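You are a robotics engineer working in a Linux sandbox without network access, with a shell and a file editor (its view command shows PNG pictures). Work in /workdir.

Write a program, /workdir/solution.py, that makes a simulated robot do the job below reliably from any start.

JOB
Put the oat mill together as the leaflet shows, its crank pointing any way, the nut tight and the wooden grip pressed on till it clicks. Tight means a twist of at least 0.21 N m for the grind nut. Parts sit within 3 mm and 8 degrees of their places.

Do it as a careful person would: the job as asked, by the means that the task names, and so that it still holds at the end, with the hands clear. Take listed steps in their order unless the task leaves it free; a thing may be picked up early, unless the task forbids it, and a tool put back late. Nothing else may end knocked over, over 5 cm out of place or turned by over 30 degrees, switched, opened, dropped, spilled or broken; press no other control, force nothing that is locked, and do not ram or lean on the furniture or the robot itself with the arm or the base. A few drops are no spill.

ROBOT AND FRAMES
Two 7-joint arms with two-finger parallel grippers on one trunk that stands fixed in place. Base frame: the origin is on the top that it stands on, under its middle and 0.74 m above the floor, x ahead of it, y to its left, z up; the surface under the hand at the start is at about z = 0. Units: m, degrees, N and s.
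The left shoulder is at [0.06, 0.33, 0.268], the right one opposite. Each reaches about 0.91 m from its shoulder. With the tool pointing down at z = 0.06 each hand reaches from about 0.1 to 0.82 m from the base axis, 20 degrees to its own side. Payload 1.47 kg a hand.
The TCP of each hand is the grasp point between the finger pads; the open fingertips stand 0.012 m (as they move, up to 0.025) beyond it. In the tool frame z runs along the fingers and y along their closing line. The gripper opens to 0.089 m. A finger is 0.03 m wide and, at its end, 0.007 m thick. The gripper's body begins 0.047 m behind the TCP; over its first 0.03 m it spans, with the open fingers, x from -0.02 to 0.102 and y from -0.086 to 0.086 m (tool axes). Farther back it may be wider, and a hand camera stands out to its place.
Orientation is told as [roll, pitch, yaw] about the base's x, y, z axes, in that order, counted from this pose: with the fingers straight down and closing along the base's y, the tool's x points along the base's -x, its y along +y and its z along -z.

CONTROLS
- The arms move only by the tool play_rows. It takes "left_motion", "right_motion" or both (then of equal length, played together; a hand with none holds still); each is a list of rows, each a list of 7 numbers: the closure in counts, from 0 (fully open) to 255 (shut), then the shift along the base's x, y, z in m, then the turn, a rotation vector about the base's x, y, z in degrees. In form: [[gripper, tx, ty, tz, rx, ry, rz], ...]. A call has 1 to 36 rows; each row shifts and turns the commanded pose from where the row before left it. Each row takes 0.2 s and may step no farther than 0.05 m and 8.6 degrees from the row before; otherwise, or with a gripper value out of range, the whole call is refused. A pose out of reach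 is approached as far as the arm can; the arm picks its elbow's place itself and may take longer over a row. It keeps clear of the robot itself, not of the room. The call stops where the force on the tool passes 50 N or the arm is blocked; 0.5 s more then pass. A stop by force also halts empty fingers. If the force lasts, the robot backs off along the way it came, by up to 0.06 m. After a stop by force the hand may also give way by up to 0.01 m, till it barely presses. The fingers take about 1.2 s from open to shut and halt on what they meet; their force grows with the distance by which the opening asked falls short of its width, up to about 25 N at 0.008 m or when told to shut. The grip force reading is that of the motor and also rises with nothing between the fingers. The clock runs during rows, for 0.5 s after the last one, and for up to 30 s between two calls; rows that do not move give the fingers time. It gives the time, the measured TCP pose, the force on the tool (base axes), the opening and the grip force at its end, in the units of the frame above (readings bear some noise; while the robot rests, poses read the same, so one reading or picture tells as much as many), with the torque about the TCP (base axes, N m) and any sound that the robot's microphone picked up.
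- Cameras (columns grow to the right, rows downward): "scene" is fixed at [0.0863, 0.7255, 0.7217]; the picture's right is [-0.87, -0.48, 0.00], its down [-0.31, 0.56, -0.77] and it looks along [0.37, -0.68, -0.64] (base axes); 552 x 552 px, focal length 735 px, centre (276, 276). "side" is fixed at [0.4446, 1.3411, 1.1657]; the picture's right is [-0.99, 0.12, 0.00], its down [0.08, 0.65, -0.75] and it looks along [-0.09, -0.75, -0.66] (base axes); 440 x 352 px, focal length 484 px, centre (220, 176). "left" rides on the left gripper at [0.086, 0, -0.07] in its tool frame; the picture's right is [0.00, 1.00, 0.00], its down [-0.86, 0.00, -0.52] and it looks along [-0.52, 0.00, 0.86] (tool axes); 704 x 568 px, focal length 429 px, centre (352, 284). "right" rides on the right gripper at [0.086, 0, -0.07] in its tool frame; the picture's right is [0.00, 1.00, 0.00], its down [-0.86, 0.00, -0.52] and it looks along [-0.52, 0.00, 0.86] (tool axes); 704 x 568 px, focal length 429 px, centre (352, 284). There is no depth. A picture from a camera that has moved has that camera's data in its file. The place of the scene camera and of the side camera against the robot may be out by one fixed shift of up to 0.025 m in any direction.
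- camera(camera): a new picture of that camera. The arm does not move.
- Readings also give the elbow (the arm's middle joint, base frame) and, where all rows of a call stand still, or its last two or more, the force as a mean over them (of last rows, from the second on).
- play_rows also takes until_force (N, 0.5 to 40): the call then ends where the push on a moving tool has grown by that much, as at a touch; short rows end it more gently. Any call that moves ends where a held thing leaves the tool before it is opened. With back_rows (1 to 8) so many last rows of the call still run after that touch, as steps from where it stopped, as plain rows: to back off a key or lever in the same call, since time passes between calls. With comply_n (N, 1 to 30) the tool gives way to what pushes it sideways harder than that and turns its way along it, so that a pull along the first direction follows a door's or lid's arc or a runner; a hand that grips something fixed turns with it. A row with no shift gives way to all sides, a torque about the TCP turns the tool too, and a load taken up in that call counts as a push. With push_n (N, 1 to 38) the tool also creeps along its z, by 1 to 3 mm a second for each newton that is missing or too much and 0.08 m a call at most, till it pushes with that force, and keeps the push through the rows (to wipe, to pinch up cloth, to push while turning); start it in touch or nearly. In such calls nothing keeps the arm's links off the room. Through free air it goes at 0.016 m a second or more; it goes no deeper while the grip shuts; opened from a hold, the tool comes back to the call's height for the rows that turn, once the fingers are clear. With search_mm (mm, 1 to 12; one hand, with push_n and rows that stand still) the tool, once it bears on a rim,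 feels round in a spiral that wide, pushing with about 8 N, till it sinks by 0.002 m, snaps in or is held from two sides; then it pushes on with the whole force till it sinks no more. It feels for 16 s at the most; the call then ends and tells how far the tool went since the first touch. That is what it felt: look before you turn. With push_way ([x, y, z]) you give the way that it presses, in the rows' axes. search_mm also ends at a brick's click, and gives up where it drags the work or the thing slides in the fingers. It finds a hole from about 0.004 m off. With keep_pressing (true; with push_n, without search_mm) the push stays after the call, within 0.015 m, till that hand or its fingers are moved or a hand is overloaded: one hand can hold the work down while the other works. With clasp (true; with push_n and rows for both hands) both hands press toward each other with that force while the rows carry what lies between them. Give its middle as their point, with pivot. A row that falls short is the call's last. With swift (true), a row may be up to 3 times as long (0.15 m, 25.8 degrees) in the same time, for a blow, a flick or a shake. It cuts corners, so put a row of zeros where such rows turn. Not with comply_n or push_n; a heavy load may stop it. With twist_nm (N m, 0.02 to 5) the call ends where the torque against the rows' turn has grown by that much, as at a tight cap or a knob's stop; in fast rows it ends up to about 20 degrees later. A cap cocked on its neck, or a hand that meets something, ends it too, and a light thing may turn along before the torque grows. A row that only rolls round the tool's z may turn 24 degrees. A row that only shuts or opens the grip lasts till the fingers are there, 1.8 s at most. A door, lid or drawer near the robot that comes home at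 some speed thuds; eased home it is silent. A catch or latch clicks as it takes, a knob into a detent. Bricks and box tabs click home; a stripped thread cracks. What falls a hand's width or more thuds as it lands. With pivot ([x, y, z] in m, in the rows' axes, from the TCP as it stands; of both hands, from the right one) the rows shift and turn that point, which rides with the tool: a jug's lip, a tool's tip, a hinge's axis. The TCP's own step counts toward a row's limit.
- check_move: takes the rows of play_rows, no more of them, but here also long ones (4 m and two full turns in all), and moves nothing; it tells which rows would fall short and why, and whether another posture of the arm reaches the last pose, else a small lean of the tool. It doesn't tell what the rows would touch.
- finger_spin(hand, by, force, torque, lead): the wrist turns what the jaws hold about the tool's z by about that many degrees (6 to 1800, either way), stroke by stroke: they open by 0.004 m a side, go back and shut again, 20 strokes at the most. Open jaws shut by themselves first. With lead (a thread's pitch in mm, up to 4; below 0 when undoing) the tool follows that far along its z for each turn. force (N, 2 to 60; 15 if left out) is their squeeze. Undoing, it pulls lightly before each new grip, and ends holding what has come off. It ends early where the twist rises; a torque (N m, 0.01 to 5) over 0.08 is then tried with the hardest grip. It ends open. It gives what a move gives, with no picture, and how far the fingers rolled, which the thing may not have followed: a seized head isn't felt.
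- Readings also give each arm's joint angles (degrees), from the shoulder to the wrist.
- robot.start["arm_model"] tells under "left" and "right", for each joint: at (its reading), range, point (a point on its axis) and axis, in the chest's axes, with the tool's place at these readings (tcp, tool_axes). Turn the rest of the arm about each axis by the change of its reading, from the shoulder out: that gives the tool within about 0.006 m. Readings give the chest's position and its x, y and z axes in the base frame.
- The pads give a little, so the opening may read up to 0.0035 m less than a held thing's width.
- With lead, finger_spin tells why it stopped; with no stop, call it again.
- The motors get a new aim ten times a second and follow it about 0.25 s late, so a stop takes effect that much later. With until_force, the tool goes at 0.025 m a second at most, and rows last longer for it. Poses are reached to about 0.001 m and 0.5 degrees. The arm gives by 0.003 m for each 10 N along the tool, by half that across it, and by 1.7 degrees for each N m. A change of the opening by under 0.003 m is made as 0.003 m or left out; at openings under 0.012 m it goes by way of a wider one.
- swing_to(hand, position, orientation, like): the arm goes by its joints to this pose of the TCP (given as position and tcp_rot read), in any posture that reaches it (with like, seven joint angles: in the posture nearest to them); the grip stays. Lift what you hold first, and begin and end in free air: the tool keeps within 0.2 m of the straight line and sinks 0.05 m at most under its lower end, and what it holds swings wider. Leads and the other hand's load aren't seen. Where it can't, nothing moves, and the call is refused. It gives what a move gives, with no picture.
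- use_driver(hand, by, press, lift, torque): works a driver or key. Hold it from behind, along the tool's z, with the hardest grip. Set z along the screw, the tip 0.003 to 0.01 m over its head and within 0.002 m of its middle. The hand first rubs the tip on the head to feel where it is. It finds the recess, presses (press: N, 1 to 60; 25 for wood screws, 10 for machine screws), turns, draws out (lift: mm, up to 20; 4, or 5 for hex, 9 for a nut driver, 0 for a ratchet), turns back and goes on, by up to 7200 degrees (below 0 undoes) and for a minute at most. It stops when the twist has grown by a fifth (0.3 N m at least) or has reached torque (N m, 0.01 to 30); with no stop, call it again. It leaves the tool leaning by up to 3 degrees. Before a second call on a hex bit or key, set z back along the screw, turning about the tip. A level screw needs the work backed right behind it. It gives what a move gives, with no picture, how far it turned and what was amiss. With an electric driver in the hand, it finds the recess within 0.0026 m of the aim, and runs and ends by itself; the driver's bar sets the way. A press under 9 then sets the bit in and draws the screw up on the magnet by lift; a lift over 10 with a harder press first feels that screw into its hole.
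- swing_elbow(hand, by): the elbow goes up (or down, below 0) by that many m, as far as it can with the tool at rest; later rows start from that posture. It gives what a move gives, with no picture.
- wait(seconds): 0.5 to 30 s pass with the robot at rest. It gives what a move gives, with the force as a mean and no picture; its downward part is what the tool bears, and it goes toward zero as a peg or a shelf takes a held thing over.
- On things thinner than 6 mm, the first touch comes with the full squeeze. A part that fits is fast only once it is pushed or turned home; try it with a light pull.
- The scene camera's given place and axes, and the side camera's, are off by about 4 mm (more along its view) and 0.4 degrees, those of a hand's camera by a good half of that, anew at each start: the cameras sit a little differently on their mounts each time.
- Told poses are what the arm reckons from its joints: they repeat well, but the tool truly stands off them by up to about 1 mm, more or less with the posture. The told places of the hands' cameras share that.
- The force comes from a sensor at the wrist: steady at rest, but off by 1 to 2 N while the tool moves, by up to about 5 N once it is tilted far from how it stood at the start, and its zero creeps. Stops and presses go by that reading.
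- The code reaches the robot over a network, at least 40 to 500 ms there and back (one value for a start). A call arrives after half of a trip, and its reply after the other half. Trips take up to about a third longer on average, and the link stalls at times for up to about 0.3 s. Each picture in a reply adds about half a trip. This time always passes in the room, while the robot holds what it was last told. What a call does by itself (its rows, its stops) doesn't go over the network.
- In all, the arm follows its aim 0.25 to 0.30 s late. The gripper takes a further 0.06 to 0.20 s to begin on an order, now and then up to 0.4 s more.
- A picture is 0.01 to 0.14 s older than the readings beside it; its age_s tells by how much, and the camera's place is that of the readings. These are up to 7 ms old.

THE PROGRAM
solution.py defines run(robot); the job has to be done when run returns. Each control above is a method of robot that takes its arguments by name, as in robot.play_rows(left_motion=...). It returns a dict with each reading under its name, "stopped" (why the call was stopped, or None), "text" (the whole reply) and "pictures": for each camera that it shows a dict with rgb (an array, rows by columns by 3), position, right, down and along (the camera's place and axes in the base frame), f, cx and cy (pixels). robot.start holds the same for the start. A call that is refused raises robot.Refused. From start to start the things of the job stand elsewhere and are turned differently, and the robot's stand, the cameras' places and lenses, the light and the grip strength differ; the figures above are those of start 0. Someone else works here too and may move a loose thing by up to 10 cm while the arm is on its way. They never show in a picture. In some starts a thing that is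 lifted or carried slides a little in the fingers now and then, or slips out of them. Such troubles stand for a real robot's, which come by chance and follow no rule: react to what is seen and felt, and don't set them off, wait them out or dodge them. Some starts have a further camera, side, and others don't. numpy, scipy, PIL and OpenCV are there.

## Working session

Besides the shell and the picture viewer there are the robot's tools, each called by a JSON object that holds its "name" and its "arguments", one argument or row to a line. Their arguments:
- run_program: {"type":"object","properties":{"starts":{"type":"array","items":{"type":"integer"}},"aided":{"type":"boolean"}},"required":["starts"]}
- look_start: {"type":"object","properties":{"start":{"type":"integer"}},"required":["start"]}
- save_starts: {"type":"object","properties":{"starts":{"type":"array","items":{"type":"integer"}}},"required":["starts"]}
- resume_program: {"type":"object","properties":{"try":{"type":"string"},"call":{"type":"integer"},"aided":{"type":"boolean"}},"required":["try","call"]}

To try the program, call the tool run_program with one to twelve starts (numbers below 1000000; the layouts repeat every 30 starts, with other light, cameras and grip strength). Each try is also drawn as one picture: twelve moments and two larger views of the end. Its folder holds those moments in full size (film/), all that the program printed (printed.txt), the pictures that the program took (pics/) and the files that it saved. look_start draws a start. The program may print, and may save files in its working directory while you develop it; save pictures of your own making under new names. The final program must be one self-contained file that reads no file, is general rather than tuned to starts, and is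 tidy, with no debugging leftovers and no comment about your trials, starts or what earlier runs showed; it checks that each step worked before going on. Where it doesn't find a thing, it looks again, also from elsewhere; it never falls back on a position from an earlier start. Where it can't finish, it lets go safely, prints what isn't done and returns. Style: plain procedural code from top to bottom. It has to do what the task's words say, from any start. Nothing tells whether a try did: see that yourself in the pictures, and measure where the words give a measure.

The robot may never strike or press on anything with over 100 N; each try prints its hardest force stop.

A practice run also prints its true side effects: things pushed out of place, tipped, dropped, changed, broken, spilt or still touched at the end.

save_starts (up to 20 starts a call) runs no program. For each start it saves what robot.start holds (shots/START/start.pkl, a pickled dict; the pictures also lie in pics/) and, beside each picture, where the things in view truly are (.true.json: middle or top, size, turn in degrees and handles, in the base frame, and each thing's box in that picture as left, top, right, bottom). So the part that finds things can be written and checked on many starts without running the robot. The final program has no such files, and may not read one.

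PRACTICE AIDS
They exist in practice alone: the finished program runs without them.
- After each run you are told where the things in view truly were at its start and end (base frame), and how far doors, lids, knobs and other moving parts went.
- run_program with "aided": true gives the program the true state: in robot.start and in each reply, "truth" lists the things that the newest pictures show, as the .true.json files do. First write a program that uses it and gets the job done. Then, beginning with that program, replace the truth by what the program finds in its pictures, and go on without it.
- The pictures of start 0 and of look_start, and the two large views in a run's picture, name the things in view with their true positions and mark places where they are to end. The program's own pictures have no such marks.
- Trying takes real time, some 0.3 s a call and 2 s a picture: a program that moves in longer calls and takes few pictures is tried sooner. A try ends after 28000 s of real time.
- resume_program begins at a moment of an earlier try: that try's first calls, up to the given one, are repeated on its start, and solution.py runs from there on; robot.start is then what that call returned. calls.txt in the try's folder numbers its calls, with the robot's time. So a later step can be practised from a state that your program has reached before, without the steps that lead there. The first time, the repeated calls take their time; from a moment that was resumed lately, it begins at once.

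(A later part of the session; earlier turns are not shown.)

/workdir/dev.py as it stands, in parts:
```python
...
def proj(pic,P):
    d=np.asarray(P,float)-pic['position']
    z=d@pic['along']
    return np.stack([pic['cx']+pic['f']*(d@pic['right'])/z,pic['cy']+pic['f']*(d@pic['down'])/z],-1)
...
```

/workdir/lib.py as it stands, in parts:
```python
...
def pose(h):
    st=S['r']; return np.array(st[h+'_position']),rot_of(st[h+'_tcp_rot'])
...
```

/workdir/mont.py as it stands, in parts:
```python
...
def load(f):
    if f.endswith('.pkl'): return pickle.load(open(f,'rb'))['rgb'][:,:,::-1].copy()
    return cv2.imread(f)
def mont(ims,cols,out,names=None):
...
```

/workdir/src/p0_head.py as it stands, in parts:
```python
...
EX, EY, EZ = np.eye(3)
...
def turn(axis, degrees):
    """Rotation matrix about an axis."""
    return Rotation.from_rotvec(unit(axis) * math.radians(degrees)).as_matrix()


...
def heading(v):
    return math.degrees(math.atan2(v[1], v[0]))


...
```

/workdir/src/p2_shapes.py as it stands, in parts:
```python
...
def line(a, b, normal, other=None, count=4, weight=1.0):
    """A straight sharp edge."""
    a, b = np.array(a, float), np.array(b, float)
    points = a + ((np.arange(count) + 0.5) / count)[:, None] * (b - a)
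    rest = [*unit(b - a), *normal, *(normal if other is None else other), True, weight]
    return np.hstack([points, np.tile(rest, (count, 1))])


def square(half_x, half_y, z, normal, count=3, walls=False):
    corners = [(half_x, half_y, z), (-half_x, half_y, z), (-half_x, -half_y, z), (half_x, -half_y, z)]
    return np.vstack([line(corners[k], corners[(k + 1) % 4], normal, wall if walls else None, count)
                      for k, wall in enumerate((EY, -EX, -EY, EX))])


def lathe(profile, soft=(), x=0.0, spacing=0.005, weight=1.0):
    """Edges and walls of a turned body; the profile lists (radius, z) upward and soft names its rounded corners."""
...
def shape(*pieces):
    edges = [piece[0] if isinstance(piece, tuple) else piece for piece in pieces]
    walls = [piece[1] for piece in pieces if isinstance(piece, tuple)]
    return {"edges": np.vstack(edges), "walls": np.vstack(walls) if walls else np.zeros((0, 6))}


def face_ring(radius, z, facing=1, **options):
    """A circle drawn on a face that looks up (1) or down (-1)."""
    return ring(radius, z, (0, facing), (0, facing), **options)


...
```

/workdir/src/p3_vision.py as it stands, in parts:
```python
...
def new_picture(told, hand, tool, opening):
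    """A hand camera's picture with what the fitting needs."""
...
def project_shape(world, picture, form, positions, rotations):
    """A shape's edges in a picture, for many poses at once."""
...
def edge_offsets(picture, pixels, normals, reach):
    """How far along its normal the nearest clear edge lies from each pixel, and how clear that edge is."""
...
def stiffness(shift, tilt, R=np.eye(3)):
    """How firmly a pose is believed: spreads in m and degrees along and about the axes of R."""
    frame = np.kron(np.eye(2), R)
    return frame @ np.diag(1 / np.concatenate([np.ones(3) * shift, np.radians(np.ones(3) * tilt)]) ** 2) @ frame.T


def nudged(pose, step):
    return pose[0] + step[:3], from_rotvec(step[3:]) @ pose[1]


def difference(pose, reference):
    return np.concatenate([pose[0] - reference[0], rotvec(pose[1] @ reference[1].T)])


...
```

```bash
cd /workdir && cat src/p2_shapes.py src/p3_vision.py src/x_survey.py src/x_close.py dims.py dev.py mont.py
```

```text
# ---------------------------------------------------------------- what the things look like
# A shape is a table of edge samples (point, tangent, the normals of the two faces that meet there,
# whether the edge is sharp, its weight) and a table of samples of round walls, whose outline depends on the view.

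def ring(radius, z, below, above, sharp=True, weight=1.0, x=0.0, count=None):
    """A circular edge; below and above are its faces' normals as (outward, upward)."""
    count = count or int(np.clip(radius * 1300, 10, 44))
    a = (np.arange(count) + 0.5) * 2 * np.pi / count
    out = np.stack([np.cos(a), np.sin(a), 0 * a], 1)
    normals = [unit(n[0] * out + n[1] * EZ) for n in (below, above)]
    return np.hstack([radius * out + (x, 0, z), np.cross(EZ, out), *normals, np.tile([sharp, weight], (count, 1))])


def line(a, b, normal, other=None, count=4, weight=1.0):
    """A straight sharp edge."""
    a, b = np.array(a, float), np.array(b, float)
    points = a + ((np.arange(count) + 0.5) / count)[:, None] * (b - a)
    rest = [*unit(b - a), *normal, *(normal if other is None else other), True, weight]
    return np.hstack([points, np.tile(rest, (count, 1))])


def square(half_x, half_y, z, normal, count=3, walls=False):
    corners = [(half_x, half_y, z), (-half_x, half_y, z), (-half_x, -half_y, z), (half_x, -half_y, z)]
    return np.vstack([line(corners[k], corners[(k + 1) % 4], normal, wall if walls else None, count)
                      for k, wall in enumerate((EY, -EX, -EY, EX))])


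def lathe(profile, soft=(), x=0.0, spacing=0.005, weight=1.0):
    """Edges and walls of a turned body; the profile lists (radius, z) upward and soft names its rounded corners."""
    profile = np.array(profile, float)
    steps = np.diff(profile, axis=0)
    normals = [(0, -1), *unit(np.stack([steps[:, 1], -steps[:, 0]], 1)), (0, 1)]
    edges = [ring(r, z, normals[k], normals[k + 1], k not in soft, weight, x) for k, (r, z) in enumerate(profile)]
    walls = []
    for start, step, normal in zip(profile, steps, normals[1:]):
        count = int(round(np.linalg.norm(step) / spacing))
        walls += [(x, *(start + step * (k + 0.5) / count), *normal, weight) for k in range(count)]
    return np.vstack(edges), np.reshape(walls, (-1, 6))


def shape(*pieces):
    edges = [piece[0] if isinstance(piece, tuple) else piece for piece in pieces]
    walls = [piece[1] for piece in pieces if isinstance(piece, tuple)]
    return {"edges": np.vstack(edges), "walls": np.vstack(walls) if walls else np.zeros((0, 6))}


def face_ring(radius, z, facing=1, **options):
    """A circle drawn on a face that looks up (1) or down (-1)."""
    return ring(radius, z, (0, facing), (0, facing), **options)


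def outline(form, eyes):
    """Edge points, their tangents and their weights (0 if hidden) as seen from each eye, in the shape's frame."""
    edges, walls = form["edges"], form["walls"]
    front = [eyes @ n.T - (n * edges[:, :3]).sum(1) > 0.004 for n in (edges[:, 6:9], edges[:, 9:12])]
    seen = np.where(edges[:, 12] > 0, front[0] | front[1], front[0] ^ front[1]) * edges[:, 13]
    points = [np.broadcast_to(edges[:, :3], (len(eyes), len(edges), 3))]
    tangents = [np.broadcast_to(edges[:, 3:6], points[0].shape)]
    weights = [seen]
    x, r, z, out, up, weight = walls.T
    dx, dy, dz = eyes[:, :1] - x, eyes[:, 1:2] + 0 * x, eyes[:, 2:] - z
    cosine = (out * r - up * dz) / (out * np.hypot(dx, dy) + 1e-9)
    for s in (-1, 1):
        a = np.arctan2(dy, dx) + s * np.arccos(np.clip(cosine, -1, 1))
        c, n = np.cos(a), np.sin(a)
        points.append(np.stack([x + r * c, r * n, z + 0 * c], -1))
        tangents.append(np.stack([-up * c, -up * n, out + 0 * c], -1))
        weights.append((np.abs(cosine) < 0.9) * weight * np.clip(2.5 * np.hypot(dx, dy) / np.sqrt(dx**2 + dy**2 + dz**2), 0, 1))
    return np.concatenate(points, 1), np.concatenate(tangents, 1), np.concatenate(weights, 1)


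# ---------------------------------------------------------------- fitting shapes to pictures

def new_picture(told, hand, tool, opening):
    """A hand camera's picture with what the fitting needs."""
    rgb = cv2.GaussianBlur(told["rgb"].astype(np.float32), (0, 0), 0.7)
    log_rgb = np.log(rgb + 25)
    light = log_rgb.mean(2)
    features = np.dstack([light, 1.6 * (log_rgb[..., 0] - log_rgb[..., 1]), 1.2 * (log_rgb[..., 1] - log_rgb[..., 2])])
    U, _, Vt = np.linalg.svd(np.stack([told["right"], told["down"], told["along"]], 1))
    picture = {"hand": hand, "rgb": rgb, "features": features * 100, "tool": tool, "opening": opening, "cache": {},
               "told": (np.array(told["position"], float), U @ Vt), "f": told["f"],
               "centre": np.array([told["cx"], told["cy"]]) - 0.5}
    picture["fingers"] = np.zeros(light.shape, np.uint8)
    tip = fingertip(opening)
    for s in (-1, 1):
        for half_x, (y0, y1), (z0, z1) in ((0.018, (-0.0025, 0.012), (tip + 0.003, tip - 0.045)),
                                           (0.018, (-0.004, 0.03), (tip - 0.04, -0.06))):
            corners = [(x, s * (opening / 2 + y), z) for x in (-half_x, half_x) for y in (y0, y1) for z in (z0, z1)]
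            mask_off(picture, "fingers", picture["told"], np.array(corners) @ tool[1].T + tool[0])
    return picture


def mask_off(picture, mask, camera, points):
    """Marks the part of a picture that a convex body hides."""
    local = (points - camera[0]) @ camera[1]
    pixels = local[:, :2] / np.maximum(local[:, 2:], 0.01) * picture["f"] + picture["centre"]
    cv2.fillConvexPoly(picture[mask], cv2.convexHull(pixels.astype(np.int32)), 1)


def camera_of(world, picture):
    return compose(picture["told"], world["mount"][picture["hand"]])


def pixels_of(world, picture, points):
    """Where points show in a picture, and whether they do."""
    position, R = camera_of(world, picture)
    local = (points - position) @ R
    pixels = local[..., :2] / np.maximum(local[..., 2:], 0.01) * picture["f"] + picture["centre"]
    rows, columns = picture["fingers"].shape
    u, v = np.clip(pixels[..., 0], 0, columns - 1), np.clip(pixels[..., 1], 0, rows - 1)
    shown = (local[..., 2] > 0.03) & (u > 2) & (u < columns - 3) & (v > 2) & (v < rows - 3)
    index = (v + 0.5).astype(int) * columns + (u + 0.5).astype(int)
    between_pads = np.abs((points - picture["tool"][0]) @ picture["tool"][1][:, 1]) < picture["opening"] / 2 + 0.002
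    shown &= (picture["fingers"].ravel()[index] == 0) | between_pads
    return pixels, shown, index, local


def project_shape(world, picture, form, positions, rotations):
    """A shape's edges in a picture, for many poses at once."""
    position, R = camera_of(world, picture)
    points, tangents, weights = outline(form, np.einsum("hi,hij->hj", position - positions, rotations))
    points = points @ rotations.transpose(0, 2, 1) + positions[:, None]
    pixels, shown, index, local = pixels_of(world, picture, points)
    tangents = tangents @ (rotations.transpose(0, 2, 1) @ R)
    along = tangents[..., :2] - local[..., :2] * (tangents[..., 2:] / np.maximum(local[..., 2:], 0.01))
    length = np.linalg.norm(along, axis=-1)
    return {"points": points, "local": local, "pixels": pixels, "index": index, "all": weights * np.minimum(length, 1),
            "normals": along[..., ::-1] * (1, -1) / np.maximum(length, 1e-6)[..., None],
            "weights": weights * shown * np.minimum(length, 1)}


def edge_maps(picture, spread):
    """How clearly an edge of each of eight directions passes within so many pixels."""
    if spread not in picture["cache"]:
        if spread:
            kernel = cv2.getStructuringElement(cv2.MORPH_ELLIPSE, (2 * spread + 1, 2 * spread + 1))
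            maps = [cv2.blur(cv2.dilate(m, kernel), (spread | 1, spread | 1)) for m in edge_maps(picture, 0)]
        else:
            gx, gy = (cv2.Sobel(picture["features"], cv2.CV_32F, k, 1 - k, scale=1 / 8) for k in (1, 0))
            xx, xy, yy = (cv2.GaussianBlur((a * b).sum(2), (0, 0), 0.8) for a, b in ((gx, gx), (gx, gy), (gy, gy)))
            total = np.sqrt(xx + yy)
            crest = np.maximum(total - 0.8 * cv2.GaussianBlur(total, (0, 0), 3), 0) / (total + 1e-6)
            maps = []
            for a in np.arange(8) * np.pi / 8:
                aligned = np.maximum((xx - yy) * math.cos(2 * a) + 2 * xy * math.sin(2 * a), 0) / (xx + yy + 1e-6)
                strength = total * np.minimum(crest * 2.5, 1)
                maps.append((255 * aligned ** 2 * strength ** 2 / (strength ** 2 + 1.5 ** 2)).astype(np.uint8))
        picture["cache"][spread] = np.array(maps)
    return picture["cache"][spread]


def edge_support(world, pictures, form, positions, rotations, tolerance):
    """For many poses: the share of the shape's edges that the pictures bear out, and in how many views' worth."""
    found, total, views = (np.zeros(len(positions)) for _ in range(3))
    for picture in pictures:
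        _, shown, _, local = pixels_of(world, picture, positions)
        inside = np.flatnonzero(shown) if len(positions) > 50 else np.arange(len(positions))
        if not len(inside):
            continue
        spread = int(np.clip(round(tolerance * picture["f"] / max(np.median(local[inside, 2]), 0.05)), 1, 8))
        maps = edge_maps(picture, spread).reshape(8, -1)
        for part in np.array_split(inside, 1 + len(inside) // 1500):
            seen = project_shape(world, picture, form, positions[part], rotations[part])
            direction = np.rint(np.arctan2(seen["normals"][..., 1], seen["normals"][..., 0]) * (8 / np.pi)).astype(int)
            found[part] += (maps[direction % 8, seen["index"]] * seen["weights"]).sum(1) / 255
            total[part] += seen["weights"].sum(1)
            views[part] += seen["weights"].sum(1) / (seen["all"].sum(1) + 1e-6)
    return found / (total + 1e-6), views


def edge_offsets(picture, pixels, normals, reach):
    """How far along its normal the nearest clear edge lies from each pixel, and how clear that edge is."""
    steps = np.arange(-reach - 1.5, reach + 1.75, 0.5)
    profile = 0
    for aside in (-1.2, 0, 1.2):
        at = (pixels + aside * normals[:, ::-1] * (1, -1))[:, None] + steps[:, None] * normals[:, None]
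        profile = profile + cv2.remap(picture["features"], at.astype(np.float32), None, cv2.INTER_LINEAR,
                                      borderMode=cv2.BORDER_REPLICATE) / 3
    slope = np.linalg.norm(profile[:, 2:] - profile[:, :-2], axis=2)
    before, middle, after, steps = slope[:, :-2], slope[:, 1:-1], slope[:, 2:], steps[2:-2]
    peak = (middle >= before) & (middle > after)
    merit = peak * middle / (middle + 5) * np.exp(-0.5 * (steps / (0.7 * reach)) ** 2)
    rows, best = np.arange(len(pixels)), merit.argmax(1)
    a, b, c = before[rows, best], middle[rows, best], after[rows, best]
    return steps[best] + 0.25 * (a - c) / np.minimum(a - 2 * b + c, -1e-6) * peak[rows, best], \
        peak[rows, best] * b ** 2 / (b ** 2 + 2.0 ** 2)


def stiffness(shift, tilt, R=np.eye(3)):
    """How firmly a pose is believed: spreads in m and degrees along and about the axes of R."""
    frame = np.kron(np.eye(2), R)
    return frame @ np.diag(1 / np.concatenate([np.ones(3) * shift, np.radians(np.ones(3) * tilt)]) ** 2) @ frame.T


def nudged(pose, step):
    return pose[0] + step[:3], from_rotvec(step[3:]) @ pose[1]


def difference(pose, reference):
    return np.concatenate([pose[0] - reference[0], rotvec(pose[1] @ reference[1].T)])


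def fit(world, bodies, reaches, calibrate=False):
    """Moves bodies (form, pose, firm, pictures) onto the edges in their pictures, with the camera mounts if asked."""
    priors = [body["pose"] for body in bodies]
    size = 6 * len(bodies) + 12
    for reach in reaches:
        H, g = np.zeros((size, size)), np.zeros(size)
        for k, body in enumerate(bodies):
            own = np.arange(6 * k, 6 * k + 6)
            H[np.ix_(own, own)] += body["firm"]
            g[own] -= body["firm"] @ difference(body["pose"], priors[k])
            for picture in body["pictures"]:
                seen = project_shape(world, picture, body["form"], body["pose"][0][None], body["pose"][1][None])
                use = seen["weights"][0] > 0.05
                if use.sum() < 6:
                    continue
                points, local, pixels, normals, weights = (seen[key][0, use] for key in
                                                           ("points", "local", "pixels", "normals", "weights"))
                span = float(np.clip(reach * picture["f"] / local[:, 2].mean(), 1.5, 22))
                offsets, clear = edge_offsets(picture, pixels, normals, span)
                weights = weights * clear / (1 + (offsets / (0.4 * span)) ** 2) / max(1.0, 0.15 * span)
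                in_camera = np.column_stack([normals, -(normals * local[:, :2]).sum(1) / local[:, 2]])
                in_camera *= picture["f"] / local[:, 2:]
                in_world = in_camera @ camera_of(world, picture)[1].T
                J = np.hstack([in_world, np.cross(points - body["pose"][0], in_world),
                               -in_camera, -np.cross(local, in_camera)])
                both = np.concatenate([own, size - 12 + 6 * HANDS.index(picture["hand"]) + np.arange(6)])
                H[np.ix_(both, both)] += J.T @ (J * weights[:, None])
                g[both] += J.T @ (weights * offsets)
        if calibrate:
            for k, hand in enumerate(HANDS):
                own = size - 12 + 6 * k + np.arange(6)
                H[np.ix_(own, own)] += stiffness(0.002, 0.2)
                g[own] -= stiffness(0.002, 0.2) @ difference(world["mount"][hand], (np.zeros(3), np.eye(3)))
        used = size if calibrate else size - 12
        step = np.linalg.solve(H[:used, :used], g[:used]).reshape(-1, 6)
        for body, change in zip(bodies, step):
            body["pose"] = nudged(body["pose"], change)
        for hand, change in zip(HANDS, step[len(bodies):]):
            world["mount"][hand] = nudged(world["mount"][hand], change)


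def snap(robot, world, hand, name):
    r = robot.camera(camera=hand)
    pic = dict(r["pictures"][hand]); pic["tool"] = tool_pose(world, hand); pic["hand"] = hand; pic["opening"] = opening_of(world, hand)
    pic["truth"] = r.get("truth"); pic["joints"] = {h: joints_of(world, h) for h in HANDS}
    pickle.dump(pic, open(name + ".pkl", "wb"))

def run(robot):
    world = new_world(robot)
    I = np.eye(3)
    solids = [block((0.3, 0, -0.4), I, (2, 2, 1.16)), block((0.75, 0, 0.1), I, (0.35, 2, 0.36)), block((0.3, -1.0, 0.5), I, (3, 1.0, 2)),
              block((1.15, 0, 0.5), I, (1, 3, 2)), block((0.9, 0, 1.2), I, (1, 3, 1)),
              tube((-0.085, 0, 0.45), upright_to(np.array([-0.24, 0, 1.0])), 0.03, 0.75), block((-0.15, 0, 0.85), I, (0.2, 0.2, 0.2))]
    balls = hand_spheres(FULL_OPENING)
    for hand in HANDS:
        s = SIDE[hand]
        for k, (x, y, yaws) in enumerate(((0.33, -0.14, (-100, -90, -80)), (0.44, -0.28, (170, 180, 190)), (0.33, -0.40, (80, 90, 100)))):
            routes = []
            for yaw in yaws:
                for lean in (18,):
                    R = tool_rotation(s * yaw, lean)
                    routes.append([(np.array([x, s * y, 0.42]) - R @ CAMERA_ON_TOOL, R)])
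            t = time.time()
            i = go_to_best(robot, world, hand, routes, np.zeros(len(routes)), balls, solids)
            log(hand, k, i, round(time.time() - t, 1), joints_of(world, hand), tool_pose(world, hand)[0])
            snap(robot, world, hand, hand + str(k))
def snap(robot, world, hand, name):
    r = robot.camera(camera=hand)
    pic = dict(r["pictures"][hand]); pic["tool"] = tool_pose(world, hand); pic["hand"] = hand; pic["opening"] = opening_of(world, hand)
    pic["truth"] = r.get("truth"); pic["joints"] = {h: joints_of(world, h) for h in HANDS}
    pickle.dump(pic, open(name + ".pkl", "wb"))

def run(robot):
    world = new_world(robot)
    I = np.eye(3)
    solids = [block((0.3, 0, -0.4), I, (2, 2, 1.16)), block((0.75, 0, 0.1), I, (0.35, 2, 0.36)), block((0.3, -1.0, 0.5), I, (3, 1.0, 2)),
              block((1.15, 0, 0.5), I, (1, 3, 2)), block((0.9, 0, 1.2), I, (1, 3, 1)),
              tube((-0.085, 0, 0.45), upright_to(np.array([-0.24, 0, 1.0])), 0.03, 0.75), block((-0.15, 0, 0.85), I, (0.2, 0.2, 0.2))]
    balls = hand_spheres(FULL_OPENING)
    for hand in HANDS:
        s = SIDE[hand]
        for k, (x, y, yaws) in enumerate(((0.33, -0.14, (-100, -90, -80)), (0.44, -0.28, (170, 180, 190)), (0.33, -0.40, (80, 90, 100)))):
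            routes = []
            for yaw in yaws:
                for lean in (18,):
                    R = tool_rotation(s * yaw, lean)
                    routes.append([(np.array([x, s * y, 0.42]) - R @ CAMERA_ON_TOOL, R)])
            t = time.time()
            i = go_to_best(robot, world, hand, routes, np.zeros(len(routes)), balls, solids)
            log(hand, k, i, round(time.time() - t, 1), joints_of(world, hand), tool_pose(world, hand)[0])
            snap(robot, world, hand, hand + str(k))

    T = {t["name"]: t for t in robot.start["truth"]}
    solids[0] = block((0.3, 0, -0.5), I, (2, 2, 1.04))
    solids[1] = block((0.65, 0, 0.05), turn(EY, -54), (0.5, 0.44, 0.11))
    for n, t in T.items():
        if "size" in t and "leaflet" not in n and "board" not in n and "stand" not in n:
            solids.append(tube(t["centre"], I, max(t["size"][:2]) / 2, t["size"][2]))
    c = np.array(T["mill stand"]["centre"])
    solids.append(tube(c, I, 0.01, 0.17))
    def view(hand, target, name, lean, dist, yaws):
        routes = []
        for yaw in yaws:
            R = tool_rotation(yaw, lean)
            p = target - dist * (R @ np.array([-math.sin(0.42), 0, math.cos(0.42)])) - R @ CAMERA_ON_TOOL
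            if hand_clearance(p[None], R[None], balls, solids)[0] > 0.005: routes.append([(p, R)])
        if routes and go_to_best(robot, world, hand, routes, np.zeros(len(routes)), balls, solids) is not None:
            snap(robot, world, hand, name)
    for hand, names in (("left", ["flour pan", "grey bed stone", "beige runner stone", "mill stand"]), ("right", ["copper hopper", "black crank", "square drive sleeve", "white collar", "grind nut", "wooden grip", "mill stand"])):
        for n in names:
            c = np.array(T[n]["centre"]); key = n.split()[-2 if "stone" in n else -1]
            if key == "stand":
                view(hand, c + [0, 0, 0.075], hand + "tip0", -45, 0.1, range(-180, 180, 15))
                view(hand, c + [0, 0, -0.03], hand + "tip1", -40, 0.2, range(-180, 180, 15))
                view(hand, c + [0, 0, 0.075], hand + "tip2", 10, 0.13, range(-180, 180, 15))
                continue
            view(hand, c, key + "0", -28, 0.18 if key == "pan" else 0.135, range(60, 180, 15))
            view(hand, c, key + "1", -28, 0.18 if key == "pan" else 0.135, range(-180, -45, 15))
            view(hand, c, key + "2", 15, 0.18 if key == "pan" else 0.15, range(-180, 180, 15))
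        R = tool_rotation(180, 10)
        go_to_best(robot, world, hand, [[(np.array([0.33, -0.33 * SIDE[hand], 0.3]), R)]], [0], balls, solids)
import sys,glob,pickle
src=''.join(open('/workdir/src/'+f).read() for f in ('p0_head.py','p1_arm.py','p2_shapes.py','p3_vision.py'))
exec(src)
from mont import mont
np.set_printoptions(precision=2,suppress=True,linewidth=200)
def LP(f):
    p=pickle.load(open(f,'rb')); q=new_picture(p,p['hand'],p['tool'],p['opening']); q['truth']=p['truth']; q['raw']=p['rgb']; return q
D='runs/007_start20/'
P={f.split('/')[-1][:-4]:LP(f) for f in glob.glob(D+'*.pkl')}
world={'mount':{h:(np.zeros(3),np.eye(3)) for h in HANDS}}
T={t['name']+(str(t['centre'][1]>0) if 'board' in t['name'] else ''):t for p in (P['left1'],P['right1']) for t in p['truth']}
def body(name,form,pics,yaw=None):
    t=T[name];c=np.array(t['centre']);c[2]=t['foot_top_z'][0]
    return {'form':form,'pose':(c,turn(EZ,t['yaw'])),'firm':stiffness((0.01,0.01,0.0002),(0.05,0.05,3)),'pictures':[P[k] for k in pics]}
Ls=['left0','left1','left2'];Rs=['right0','right1','right2']
three=lambda n:[n+str(k) for k in range(3)]
board=shape(square(0.115,0.12,0.01,EZ,16))
B=[body('parts boardTrue',board,Ls),body('parts boardFalse',board,Rs),
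 body('grey bed stone',shape(lathe([(0.028,0),(0.028,0.018)])),Ls+three('bed')),
 body('beige runner stone',shape(lathe([(0.028,0),(0.028,0.022)]),square(0.0075,0.0075,0.022,EZ)),Ls+three('runner')),
 body('flour pan',shape(lathe([(0.062,0),(0.062,0.026)])),Ls+three('pan')),
 body('white collar',shape(lathe([(0.012,0),(0.012,0.009)])),Rs+three('collar')),
 body('square drive sleeve',shape(square(0.007,0.007,0.067,EZ)),Rs+three('sleeve')),
 body('mill stand',shape(lathe([(0.004,0.07),(0.004,0.15)])[0][:0],(np.zeros((0,14)),lathe([(0.004,0.07),(0.004,0.15)])[1])),Ls+Rs+three('lefttip')+three('righttip')),
]
fit(world,B,[0.008]*4+[0.004]*4+[0.002]*4+[0.001]*3,True)
for h in HANDS: print(h,world['mount'][h][0]*1000,np.degrees(rotvec(world['mount'][h][1])))
for b in B: print(b['pose'][0]*1000,heading(b['pose'][1][:,0]))
pickle.dump(world,open('cal20.pkl','wb'))
import dev
def side(pic,c,axis,r,zr,res):
    pos,R=camera_of(world,P[pic]);p={'position':pos,'right':R[:,0],'down':R[:,1],'along':R[:,2],'f':P[pic]['f'],'cx':352,'cy':284,'rgb':P[pic]['raw']}
    ex=unit(np.cross(c-pos,axis))
    return dev.rectify(p,c,ex,-axis,(-r,r),(-zr[1],-zr[0]),res=res,grid=0.005 if r<0.05 else 0.01)
c=B[-1]['pose'][0]
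ims=[side('righttip0',c,EZ,0.02,(0.12,0.18),0.0001),side('righttip1',c,EZ,0.085,(-0.04,0.08),0.0003),side('pan0',B[4]['pose'][0],EZ,0.07,(-0.04,0.07),0.00025)]
cv2.imwrite('v/a.png',np.hstack([cv2.copyMakeBorder(i,0,600-i.shape[0],0,0,0) if i.shape[0]<=600 else i[:600] for i in ims]))
import numpy as np, cv2, pickle, json
def L(f): return pickle.load(open(f,'rb'))
def proj(pic,P):
    d=np.asarray(P,float)-pic['position']
    z=d@pic['along']
    return np.stack([pic['cx']+pic['f']*(d@pic['right'])/z,pic['cy']+pic['f']*(d@pic['down'])/z],-1)
def rectify(pic,o,ex,ey,xr,yr,res=0.00025,grid=0.01,off=-0.5):
    xs=np.arange(xr[0],xr[1],res); ys=np.arange(yr[0],yr[1],res)
    X,Y=np.meshgrid(xs,ys)
    P=np.asarray(o)+X[...,None]*ex+Y[...,None]*ey
    uv=(proj(pic,P)+off).astype(np.float32)
    im=cv2.remap(pic['rgb'],uv[...,0],uv[...,1],cv2.INTER_CUBIC)[:,:,::-1].copy()
    if grid:
        ov=im.copy()
        for x in np.arange(np.ceil(xr[0]/grid),xr[1]/grid):
            c=int(round((x*grid-xr[0])/res)); cv2.line(ov,(c,0),(c,im.shape[0]),(0,255,0) if x else (0,0,255),1)
        for y in np.arange(np.ceil(yr[0]/grid),yr[1]/grid):
            c=int(round((y*grid-yr[0])/res)); cv2.line(ov,(0,c),(im.shape[1],c),(0,255,0) if y else (0,0,255),1)
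        im=cv2.addWeighted(im,0.7,ov,0.3,0)
        for x in np.arange(np.ceil(xr[0]/grid),xr[1]/grid):
            c=int(round((x*grid-xr[0])/res)); cv2.putText(im,str(int(round(x*grid*1000))),(c-8,10),0,0.35,(255,0,0),1)
        for y in np.arange(np.ceil(yr[0]/grid),yr[1]/grid):
            c=int(round((y*grid-yr[0])/res)); cv2.putText(im,str(int(round(y*grid*1000))),(0,c+4),0,0.35,(255,0,0),1)
    return im
import sys,pickle,cv2,numpy as np
def load(f):
    if f.endswith('.pkl'): return pickle.load(open(f,'rb'))['rgb'][:,:,::-1].copy()
    return cv2.imread(f)
def mont(ims,cols,out,names=None):
    H=max(i.shape[0] for i in ims);W=max(i.shape[1] for i in ims)
    rows=(len(ims)+cols-1)//cols
    M=np.zeros((H*rows,W*cols,3),np.uint8)
    for k,i in enumerate(ims):
        i=np.ascontiguousarray(i)
        if names: cv2.putText(i,names[k],(3,14),0,0.5,(255,0,255),1)
        M[k//cols*H:k//cols*H+i.shape[0],k%cols*W:k%cols*W+i.shape[1]]=i
    cv2.imwrite(out,M)
if __name__=='__main__':
    cols=int(sys.argv[1]); sc=float(sys.argv[2]); fs=sys.argv[3:]
    mont([cv2.resize(load(f),None,fx=sc,fy=sc,interpolation=cv2.INTER_AREA if sc<1 else cv2.INTER_CUBIC) for f in fs],cols,'/workdir/v/a.png',[f.split('/')[-1] for f in fs])
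```

```bash
cd /workdir && python3 mont.py 3 0.8 runs/008_start30/left0.pkl runs/008_start30/left1.pkl runs/008_start30/left2.pkl runs/008_start30/right0.pkl runs/008_start30/right1.pkl runs/008_start30/right2.pkl && python3 -c "
import pickle,json
p=pickle.load(open('runs/008_start30/right1.pkl','rb'))
for t in p['truth']: print(json.dumps(t))
"
```

```text
{"name": "mill stand", "centre": [0.413, -0.018, 0.085], "size": [0.148, 0.148, 0.17], "yaw": -164.0, "tilt": 0, "foot_top_z": [0.0, 0.17]}
{"name": "flour pan", "centre": [0.452, 0.319, 0.023], "size": [0.124, 0.124, 0.026], "yaw": -166.0, "tilt": 0, "foot_top_z": [0.01, 0.036]}
{"name": "grey bed stone", "centre": [0.312, 0.207, 0.019], "size": [0.056, 0.056, 0.018], "yaw": -100.0, "tilt": 0, "foot_top_z": [0.01, 0.028]}
{"name": "square drive sleeve", "centre": [0.468, -0.345, 0.044], "size": [0.014, 0.014, 0.067], "yaw": -90.0, "tilt": 0, "foot_top_z": [0.01, 0.077]}
{"name": "beige runner stone", "centre": [0.244, 0.258, 0.016], "size": [0.056, 0.056, 0.022], "yaw": -24.0, "tilt": 11, "foot_top_z": [-0.001, 0.033]}
{"name": "copper hopper", "centre": [0.404, -0.252, 0.026], "size": [0.058, 0.058, 0.032], "yaw": 166.0, "tilt": 0, "foot_top_z": [0.01, 0.042]}
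{"name": "black crank", "centre": [0.468, -0.224, 0.033], "size": [0.09, 0.032, 0.025], "yaw": -90.0, "tilt": 0, "foot_top_z": [0.02, 0.045]}
{"name": "white collar", "centre": [0.31, -0.204, 0.015], "size": [0.024, 0.024, 0.009], "yaw": 120.0, "tilt": 0, "foot_top_z": [0.01, 0.019]}
{"name": "grind nut", "centre": [0.264, -0.322, 0.011], "size": [0.03, 0.03, 0.015], "yaw": 150.0, "tilt": 44, "foot_top_z": [-0.008, 0.03]}
{"name": "wooden grip", "centre": [0.494, -0.117, 0.013], "size": [0.026, 0.026, 0.032], "yaw": 76.0, "tilt": 82, "foot_top_z": [-0.007, 0.032]}
{"name": "parts board", "centre": [0.393, -0.275, 0.013], "size": [0.23, 0.24, 0.026], "yaw": -90.0, "tilt": 0, "foot_top_z": [0.0, 0.026]}
{"name": "parts board", "centre": [0.393, 0.263, 0.005], "size": [0.23, 0.24, 0.01], "yaw": -100.0, "tilt": 0, "foot_top_z": [0.0, 0.01]}
{"name": "teal washcloth", "centre": [0.355, -0.48, 0.023], "corners": [[0.46, -0.444, 0.028], [0.237, -0.462, 0.011], [0.226, -0.507, 0.003], [0.463, -0.502, 0.005]], "top_z": 0.061, "own_corners": [[0.35, -0.489, 0.003], [0.463, -0.502, 0.005], [0.404, -0.533, 0.036], [0.226, -0.507, 0.003]], "lies_open": 0.26}
```

View /workdir/v/a.png

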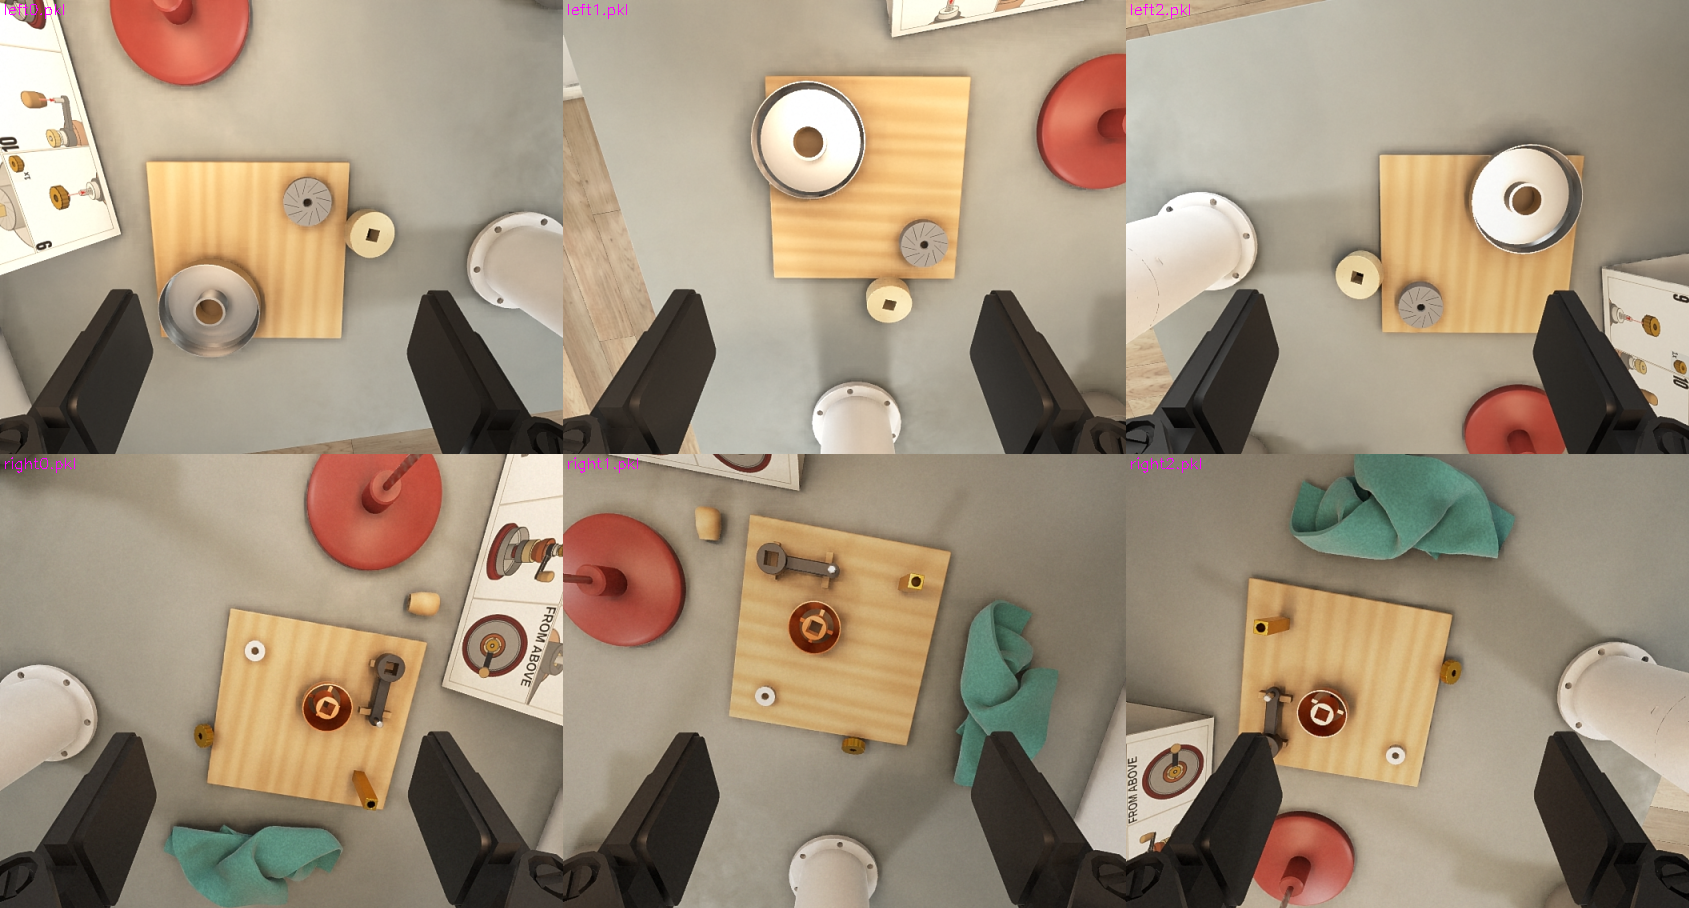

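View /workdir/start0/pics/000_scene.png

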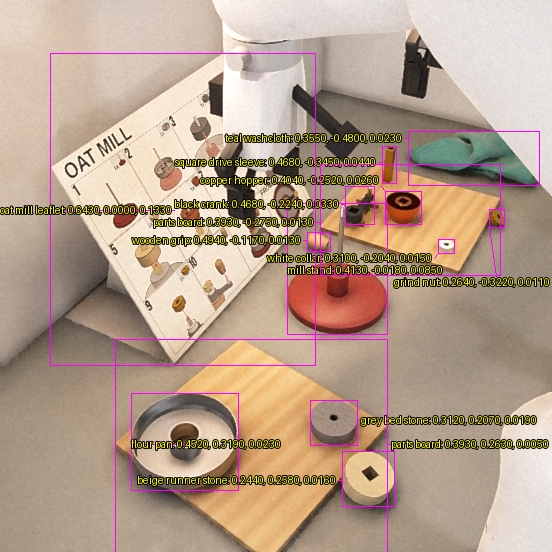

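```bash
cd /workdir && cat > cl.py <<'E'
import sys,glob,pickle
src=''.join(open('/workdir/src/'+f).read() for f in ('p0_head.py','p1_arm.py','p2_shapes.py','p3_vision.py'))
exec(src)
from mont import mont
ims=[];names=[]
for n,full,half in (('hopper','copper hopper',130),('crank','black crank',190),('nut','grind nut',80),('grip','wooden grip',80),('sleeve','square drive sleeve',130)):
  for k in range(3):
    try:p=pickle.load(open(f'runs/007_start20/{n}{k}.pkl','rb'))
    except: continue
    t=[t for t in p['truth'] if t['name']==full]
    if not t: continue
    import dev
    u,v=dev.proj(p,t[0]['centre']).astype(int)
    im=cv2.copyMakeBorder(p['rgb'][:,:,::-1],300,300,300,300,0)[v+300-half:v+300+half,u+300-half:u+300+half]
    if im.shape[0]<2*half or im.shape[1]<2*half: continue
    ims.append(cv2.resize(im,(330,330),interpolation=cv2.INTER_CUBIC));names.append(n+str(k))
mont(ims,5,'v/a.png',names)
E
python3 cl.py
```

```text
(no output)
```

View /workdir/v/a.png

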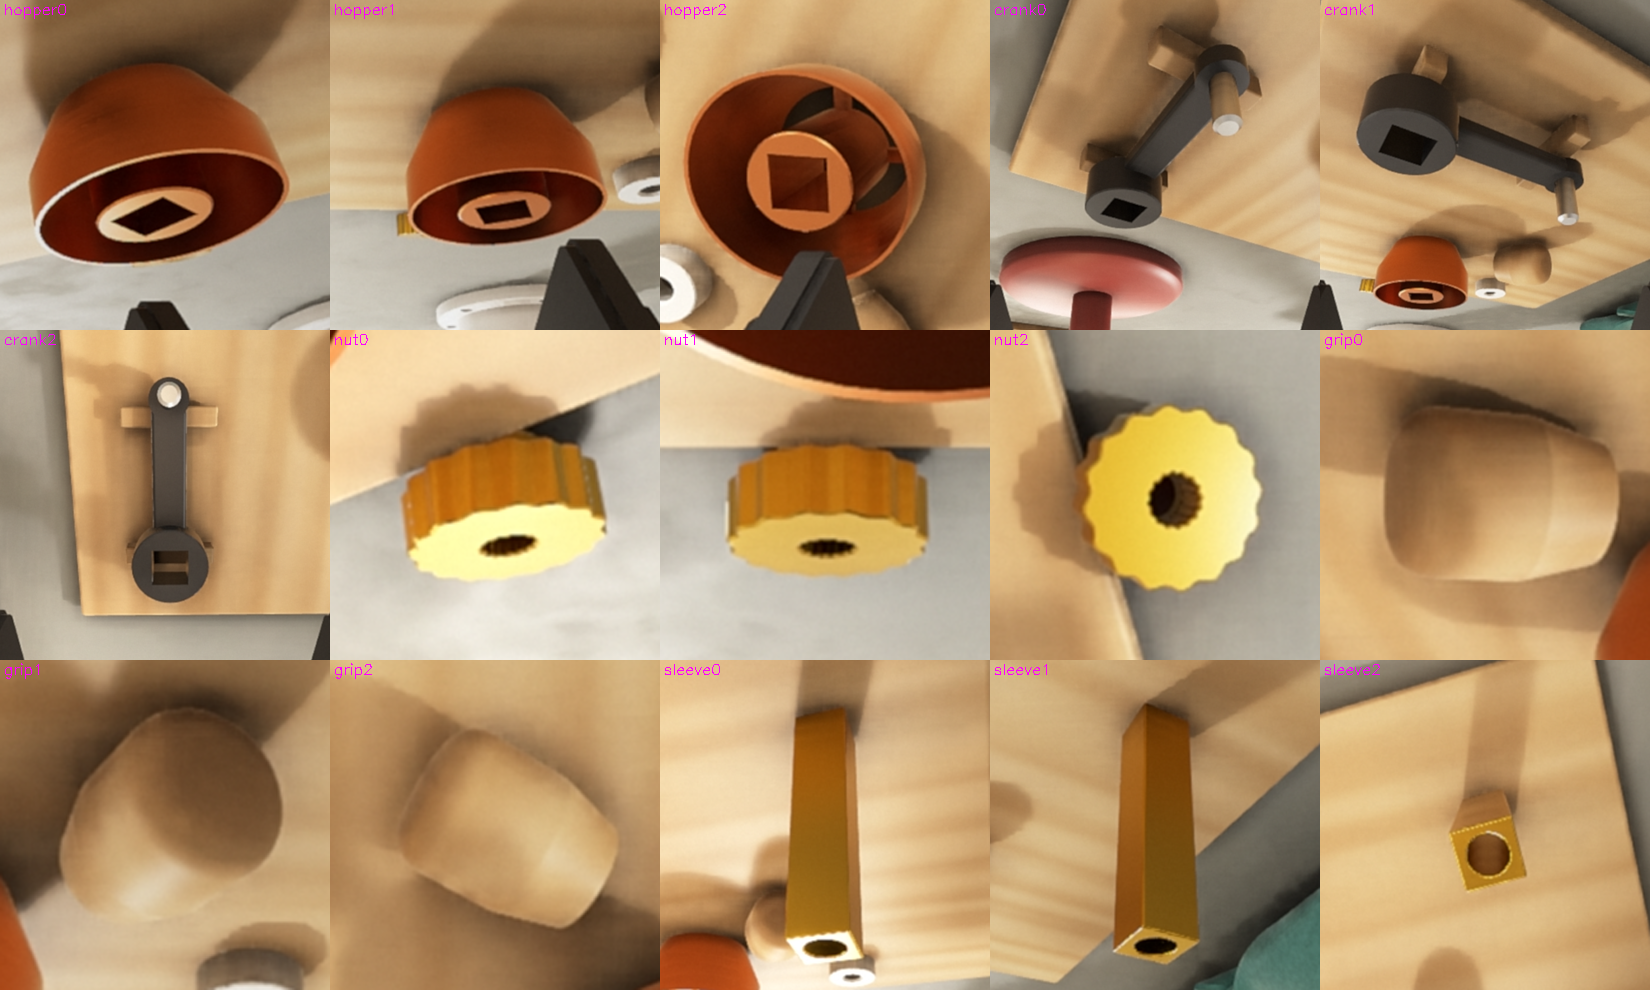

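```bash
cd /workdir && cat > dims2.py <<'E'
import sys,glob,pickle
src=''.join(open('/workdir/src/'+f).read() for f in ('p0_head.py','p1_arm.py','p2_shapes.py','p3_vision.py'))
exec(src)
from mont import mont
np.set_printoptions(precision=2,suppress=True,linewidth=200)
def LP(f):
    p=pickle.load(open(f,'rb')); q=new_picture(p,p['hand'],p['tool'],p['opening']); q['truth']=p['truth']; q['raw']=p['rgb']; return q
D='runs/007_start20/'
P={f.split('/')[-1][:-4]:LP(f) for f in glob.glob(D+'*.pkl')}
world=pickle.load(open('cal20.pkl','rb'))
def overlay(pic,form,pose,half=None,size=500):
    s=project_shape(world,pic,form,pose[0][None],pose[1][None])
    px=s['pixels'][0];w=s['weights'][0];n=s['normals'][0]
    lo,hi=px[s['all'][0]>0].min(0),px[s['all'][0]>0].max(0);c=(lo+hi)/2;half=half or max(hi-lo)/2*1.2+5
    k=size/(2*half)
    M=np.array([[k,0,-k*(c[0]-half)],[0,k,-k*(c[1]-half)]])
    im=cv2.warpAffine(pic['raw'][:,:,::-1],M,(size,size),flags=cv2.INTER_CUBIC)
    for p,ww,nn in zip(px,w,n):
        if ww>0.05:
            q=M@[*p,1];t=np.array([nn[1],-nn[0]])*3
            cv2.line(im,tuple(((q-t)*16).astype(int).tolist()),tuple(((q+t)*16).astype(int).tolist()),(255,0,0),1,cv2.LINE_AA,4)
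    return im
def fitdims(make,par,pose,pics,firm,reaches=(0.003,)*4+(0.0015,)*4+(0.0007,)*6,fixed=()):
    par=dict(par);keys=[k for k in par if k not in fixed];prior=pose
    for reach in reaches:
        n=6+len(keys);H=np.zeros((n,n));g=np.zeros(n);H[:6,:6]+=firm;g[:6]-=firm@difference(pose,prior);H[6:,6:]+=np.eye(len(keys))/0.001**2*0.3
        for pic in pics:
            pr=lambda par,pose:project_shape(world,pic,make(**par),pose[0][None],pose[1][None])
            s=pr(par,pose);use=s['weights'][0]>0.05
            if use.sum()<6: continue
            px,nn,w=s['pixels'][0,use],s['normals'][0,use],s['weights'][0,use]
            span=float(np.clip(reach*pic['f']/s['local'][0,use,2].mean(),1.5,22))
            off,cl=edge_offsets(pic,px,nn,span);w=w*cl/(1+(off/(0.4*span))**2)
            J=[]
            for i in range(6): J.append(((pr(par,nudged(pose,np.eye(6)[i]*1e-7))['pixels'][0,use]-px)*nn).sum(1)/1e-7)
            for k in keys: J.append(((pr({**par,k:par[k]+1e-9},pose)['pixels'][0,use]-px)*nn).sum(1)/1e-9)
            J=np.array(J).T;H+=J.T@(J*w[:,None]);g+=J.T@(w*off)
        st=np.linalg.solve(H,g);pose=nudged(pose,st[:6])
        for k,d in zip(keys,st[6:]):par[k]+=d
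    print({k:round(float(v)*1000,2) for k,v in par.items()},pose[0]*1000,pose[1][:,2],heading(pose[1][:,0]))
    return [overlay(p,make(**par),pose) for p in pics]
def tp(pic,name):
    t=[t for t in P[pic]['truth'] if t['name']==name][0];print(t);c=np.array(t['centre']);c[2]=t['foot_top_z'][0];return c,turn(EZ,t['yaw'])
flat=stiffness((0.01,0.01,0.0001),(0.05,0.05,5))
three=lambda n:[P[n+str(k)] for k in range(3)]
if __name__=='__main__':
  ims=[]
  def hopper(rb,zk,R,h,ri,hub,hz,sq): return shape(lathe([(rb,0),(R,zk),(R,h)],soft=(1,),spacing=0.004),face_ring(ri,h),face_ring(hub,hz),square(sq,sq,hz,EZ))
  ims+=fitdims(hopper,dict(rb=0.019,zk=0.021,R=0.029,h=0.032,ri=0.028,hub=0.013,hz=0.032,sq=0.0075),tp('hopper0','copper hopper'),three('hopper'),flat)
  def crank(hub,h,sq,L,w,z0,z1,rb,zb,rp,zp):
      return shape(lathe([(hub,0),(hub,h)]),square(sq,sq,h,EZ),*[line((0.017,s*w,z),(L-0.008,s*w,z),(0,s,0),(0,0,f),8) for s in (-1,1) for z,f in((z0,-1),(z1,1))],lathe([(rb,z0),(rb,zb)],x=L),lathe([(rp,zb),(rp,zp)],x=L))
  c,R=tp('crank0','black crank')
  ims+=fitdims(crank,dict(hub=0.016,h=0.016,sq=0.0075,L=0.066,w=0.006,z0=0.001,z1=0.008,rb=0.008,zb=0.008,rp=0.004,zp=0.025),(c-R[:,0]*0.029,R),three('crank'),flat)
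  mont(ims,3,'v/a.png')
E
python3 dims2.py
```

```text
{'name': 'copper hopper', 'centre': [0.336, -0.234, 0.026], 'size': [0.058, 0.058, 0.032], 'yaw': 26.0, 'tilt': 0, 'foot_top_z': [0.01, 0.042]}
{'rb': 21.88, 'zk': 13.59, 'R': 28.12, 'h': 31.43, 'ri': 28.14, 'hub': 14.01, 'hz': 31.61, 'sq': 7.29} [ 334.7  -235.21   10.  ] [ 0. -0.  1.] 26.03958320855452
{'name': 'black crank', 'centre': [0.459, -0.209, 0.033], 'size': [0.09, 0.032, 0.025], 'yaw': -90.0, 'tilt': 0, 'foot_top_z': [0.02, 0.045]}
{'hub': 15.83, 'h': 16.0, 'sq': 7.19, 'L': 66.47, 'w': 6.74, 'z0': 0.76, 'z1': 6.01, 'rb': 8.07, 'zb': 7.03, 'rp': 4.06, 'zp': 23.98} [ 457.68 -179.42   20.01] [-0.  0.  1.] -89.39644744108615
```

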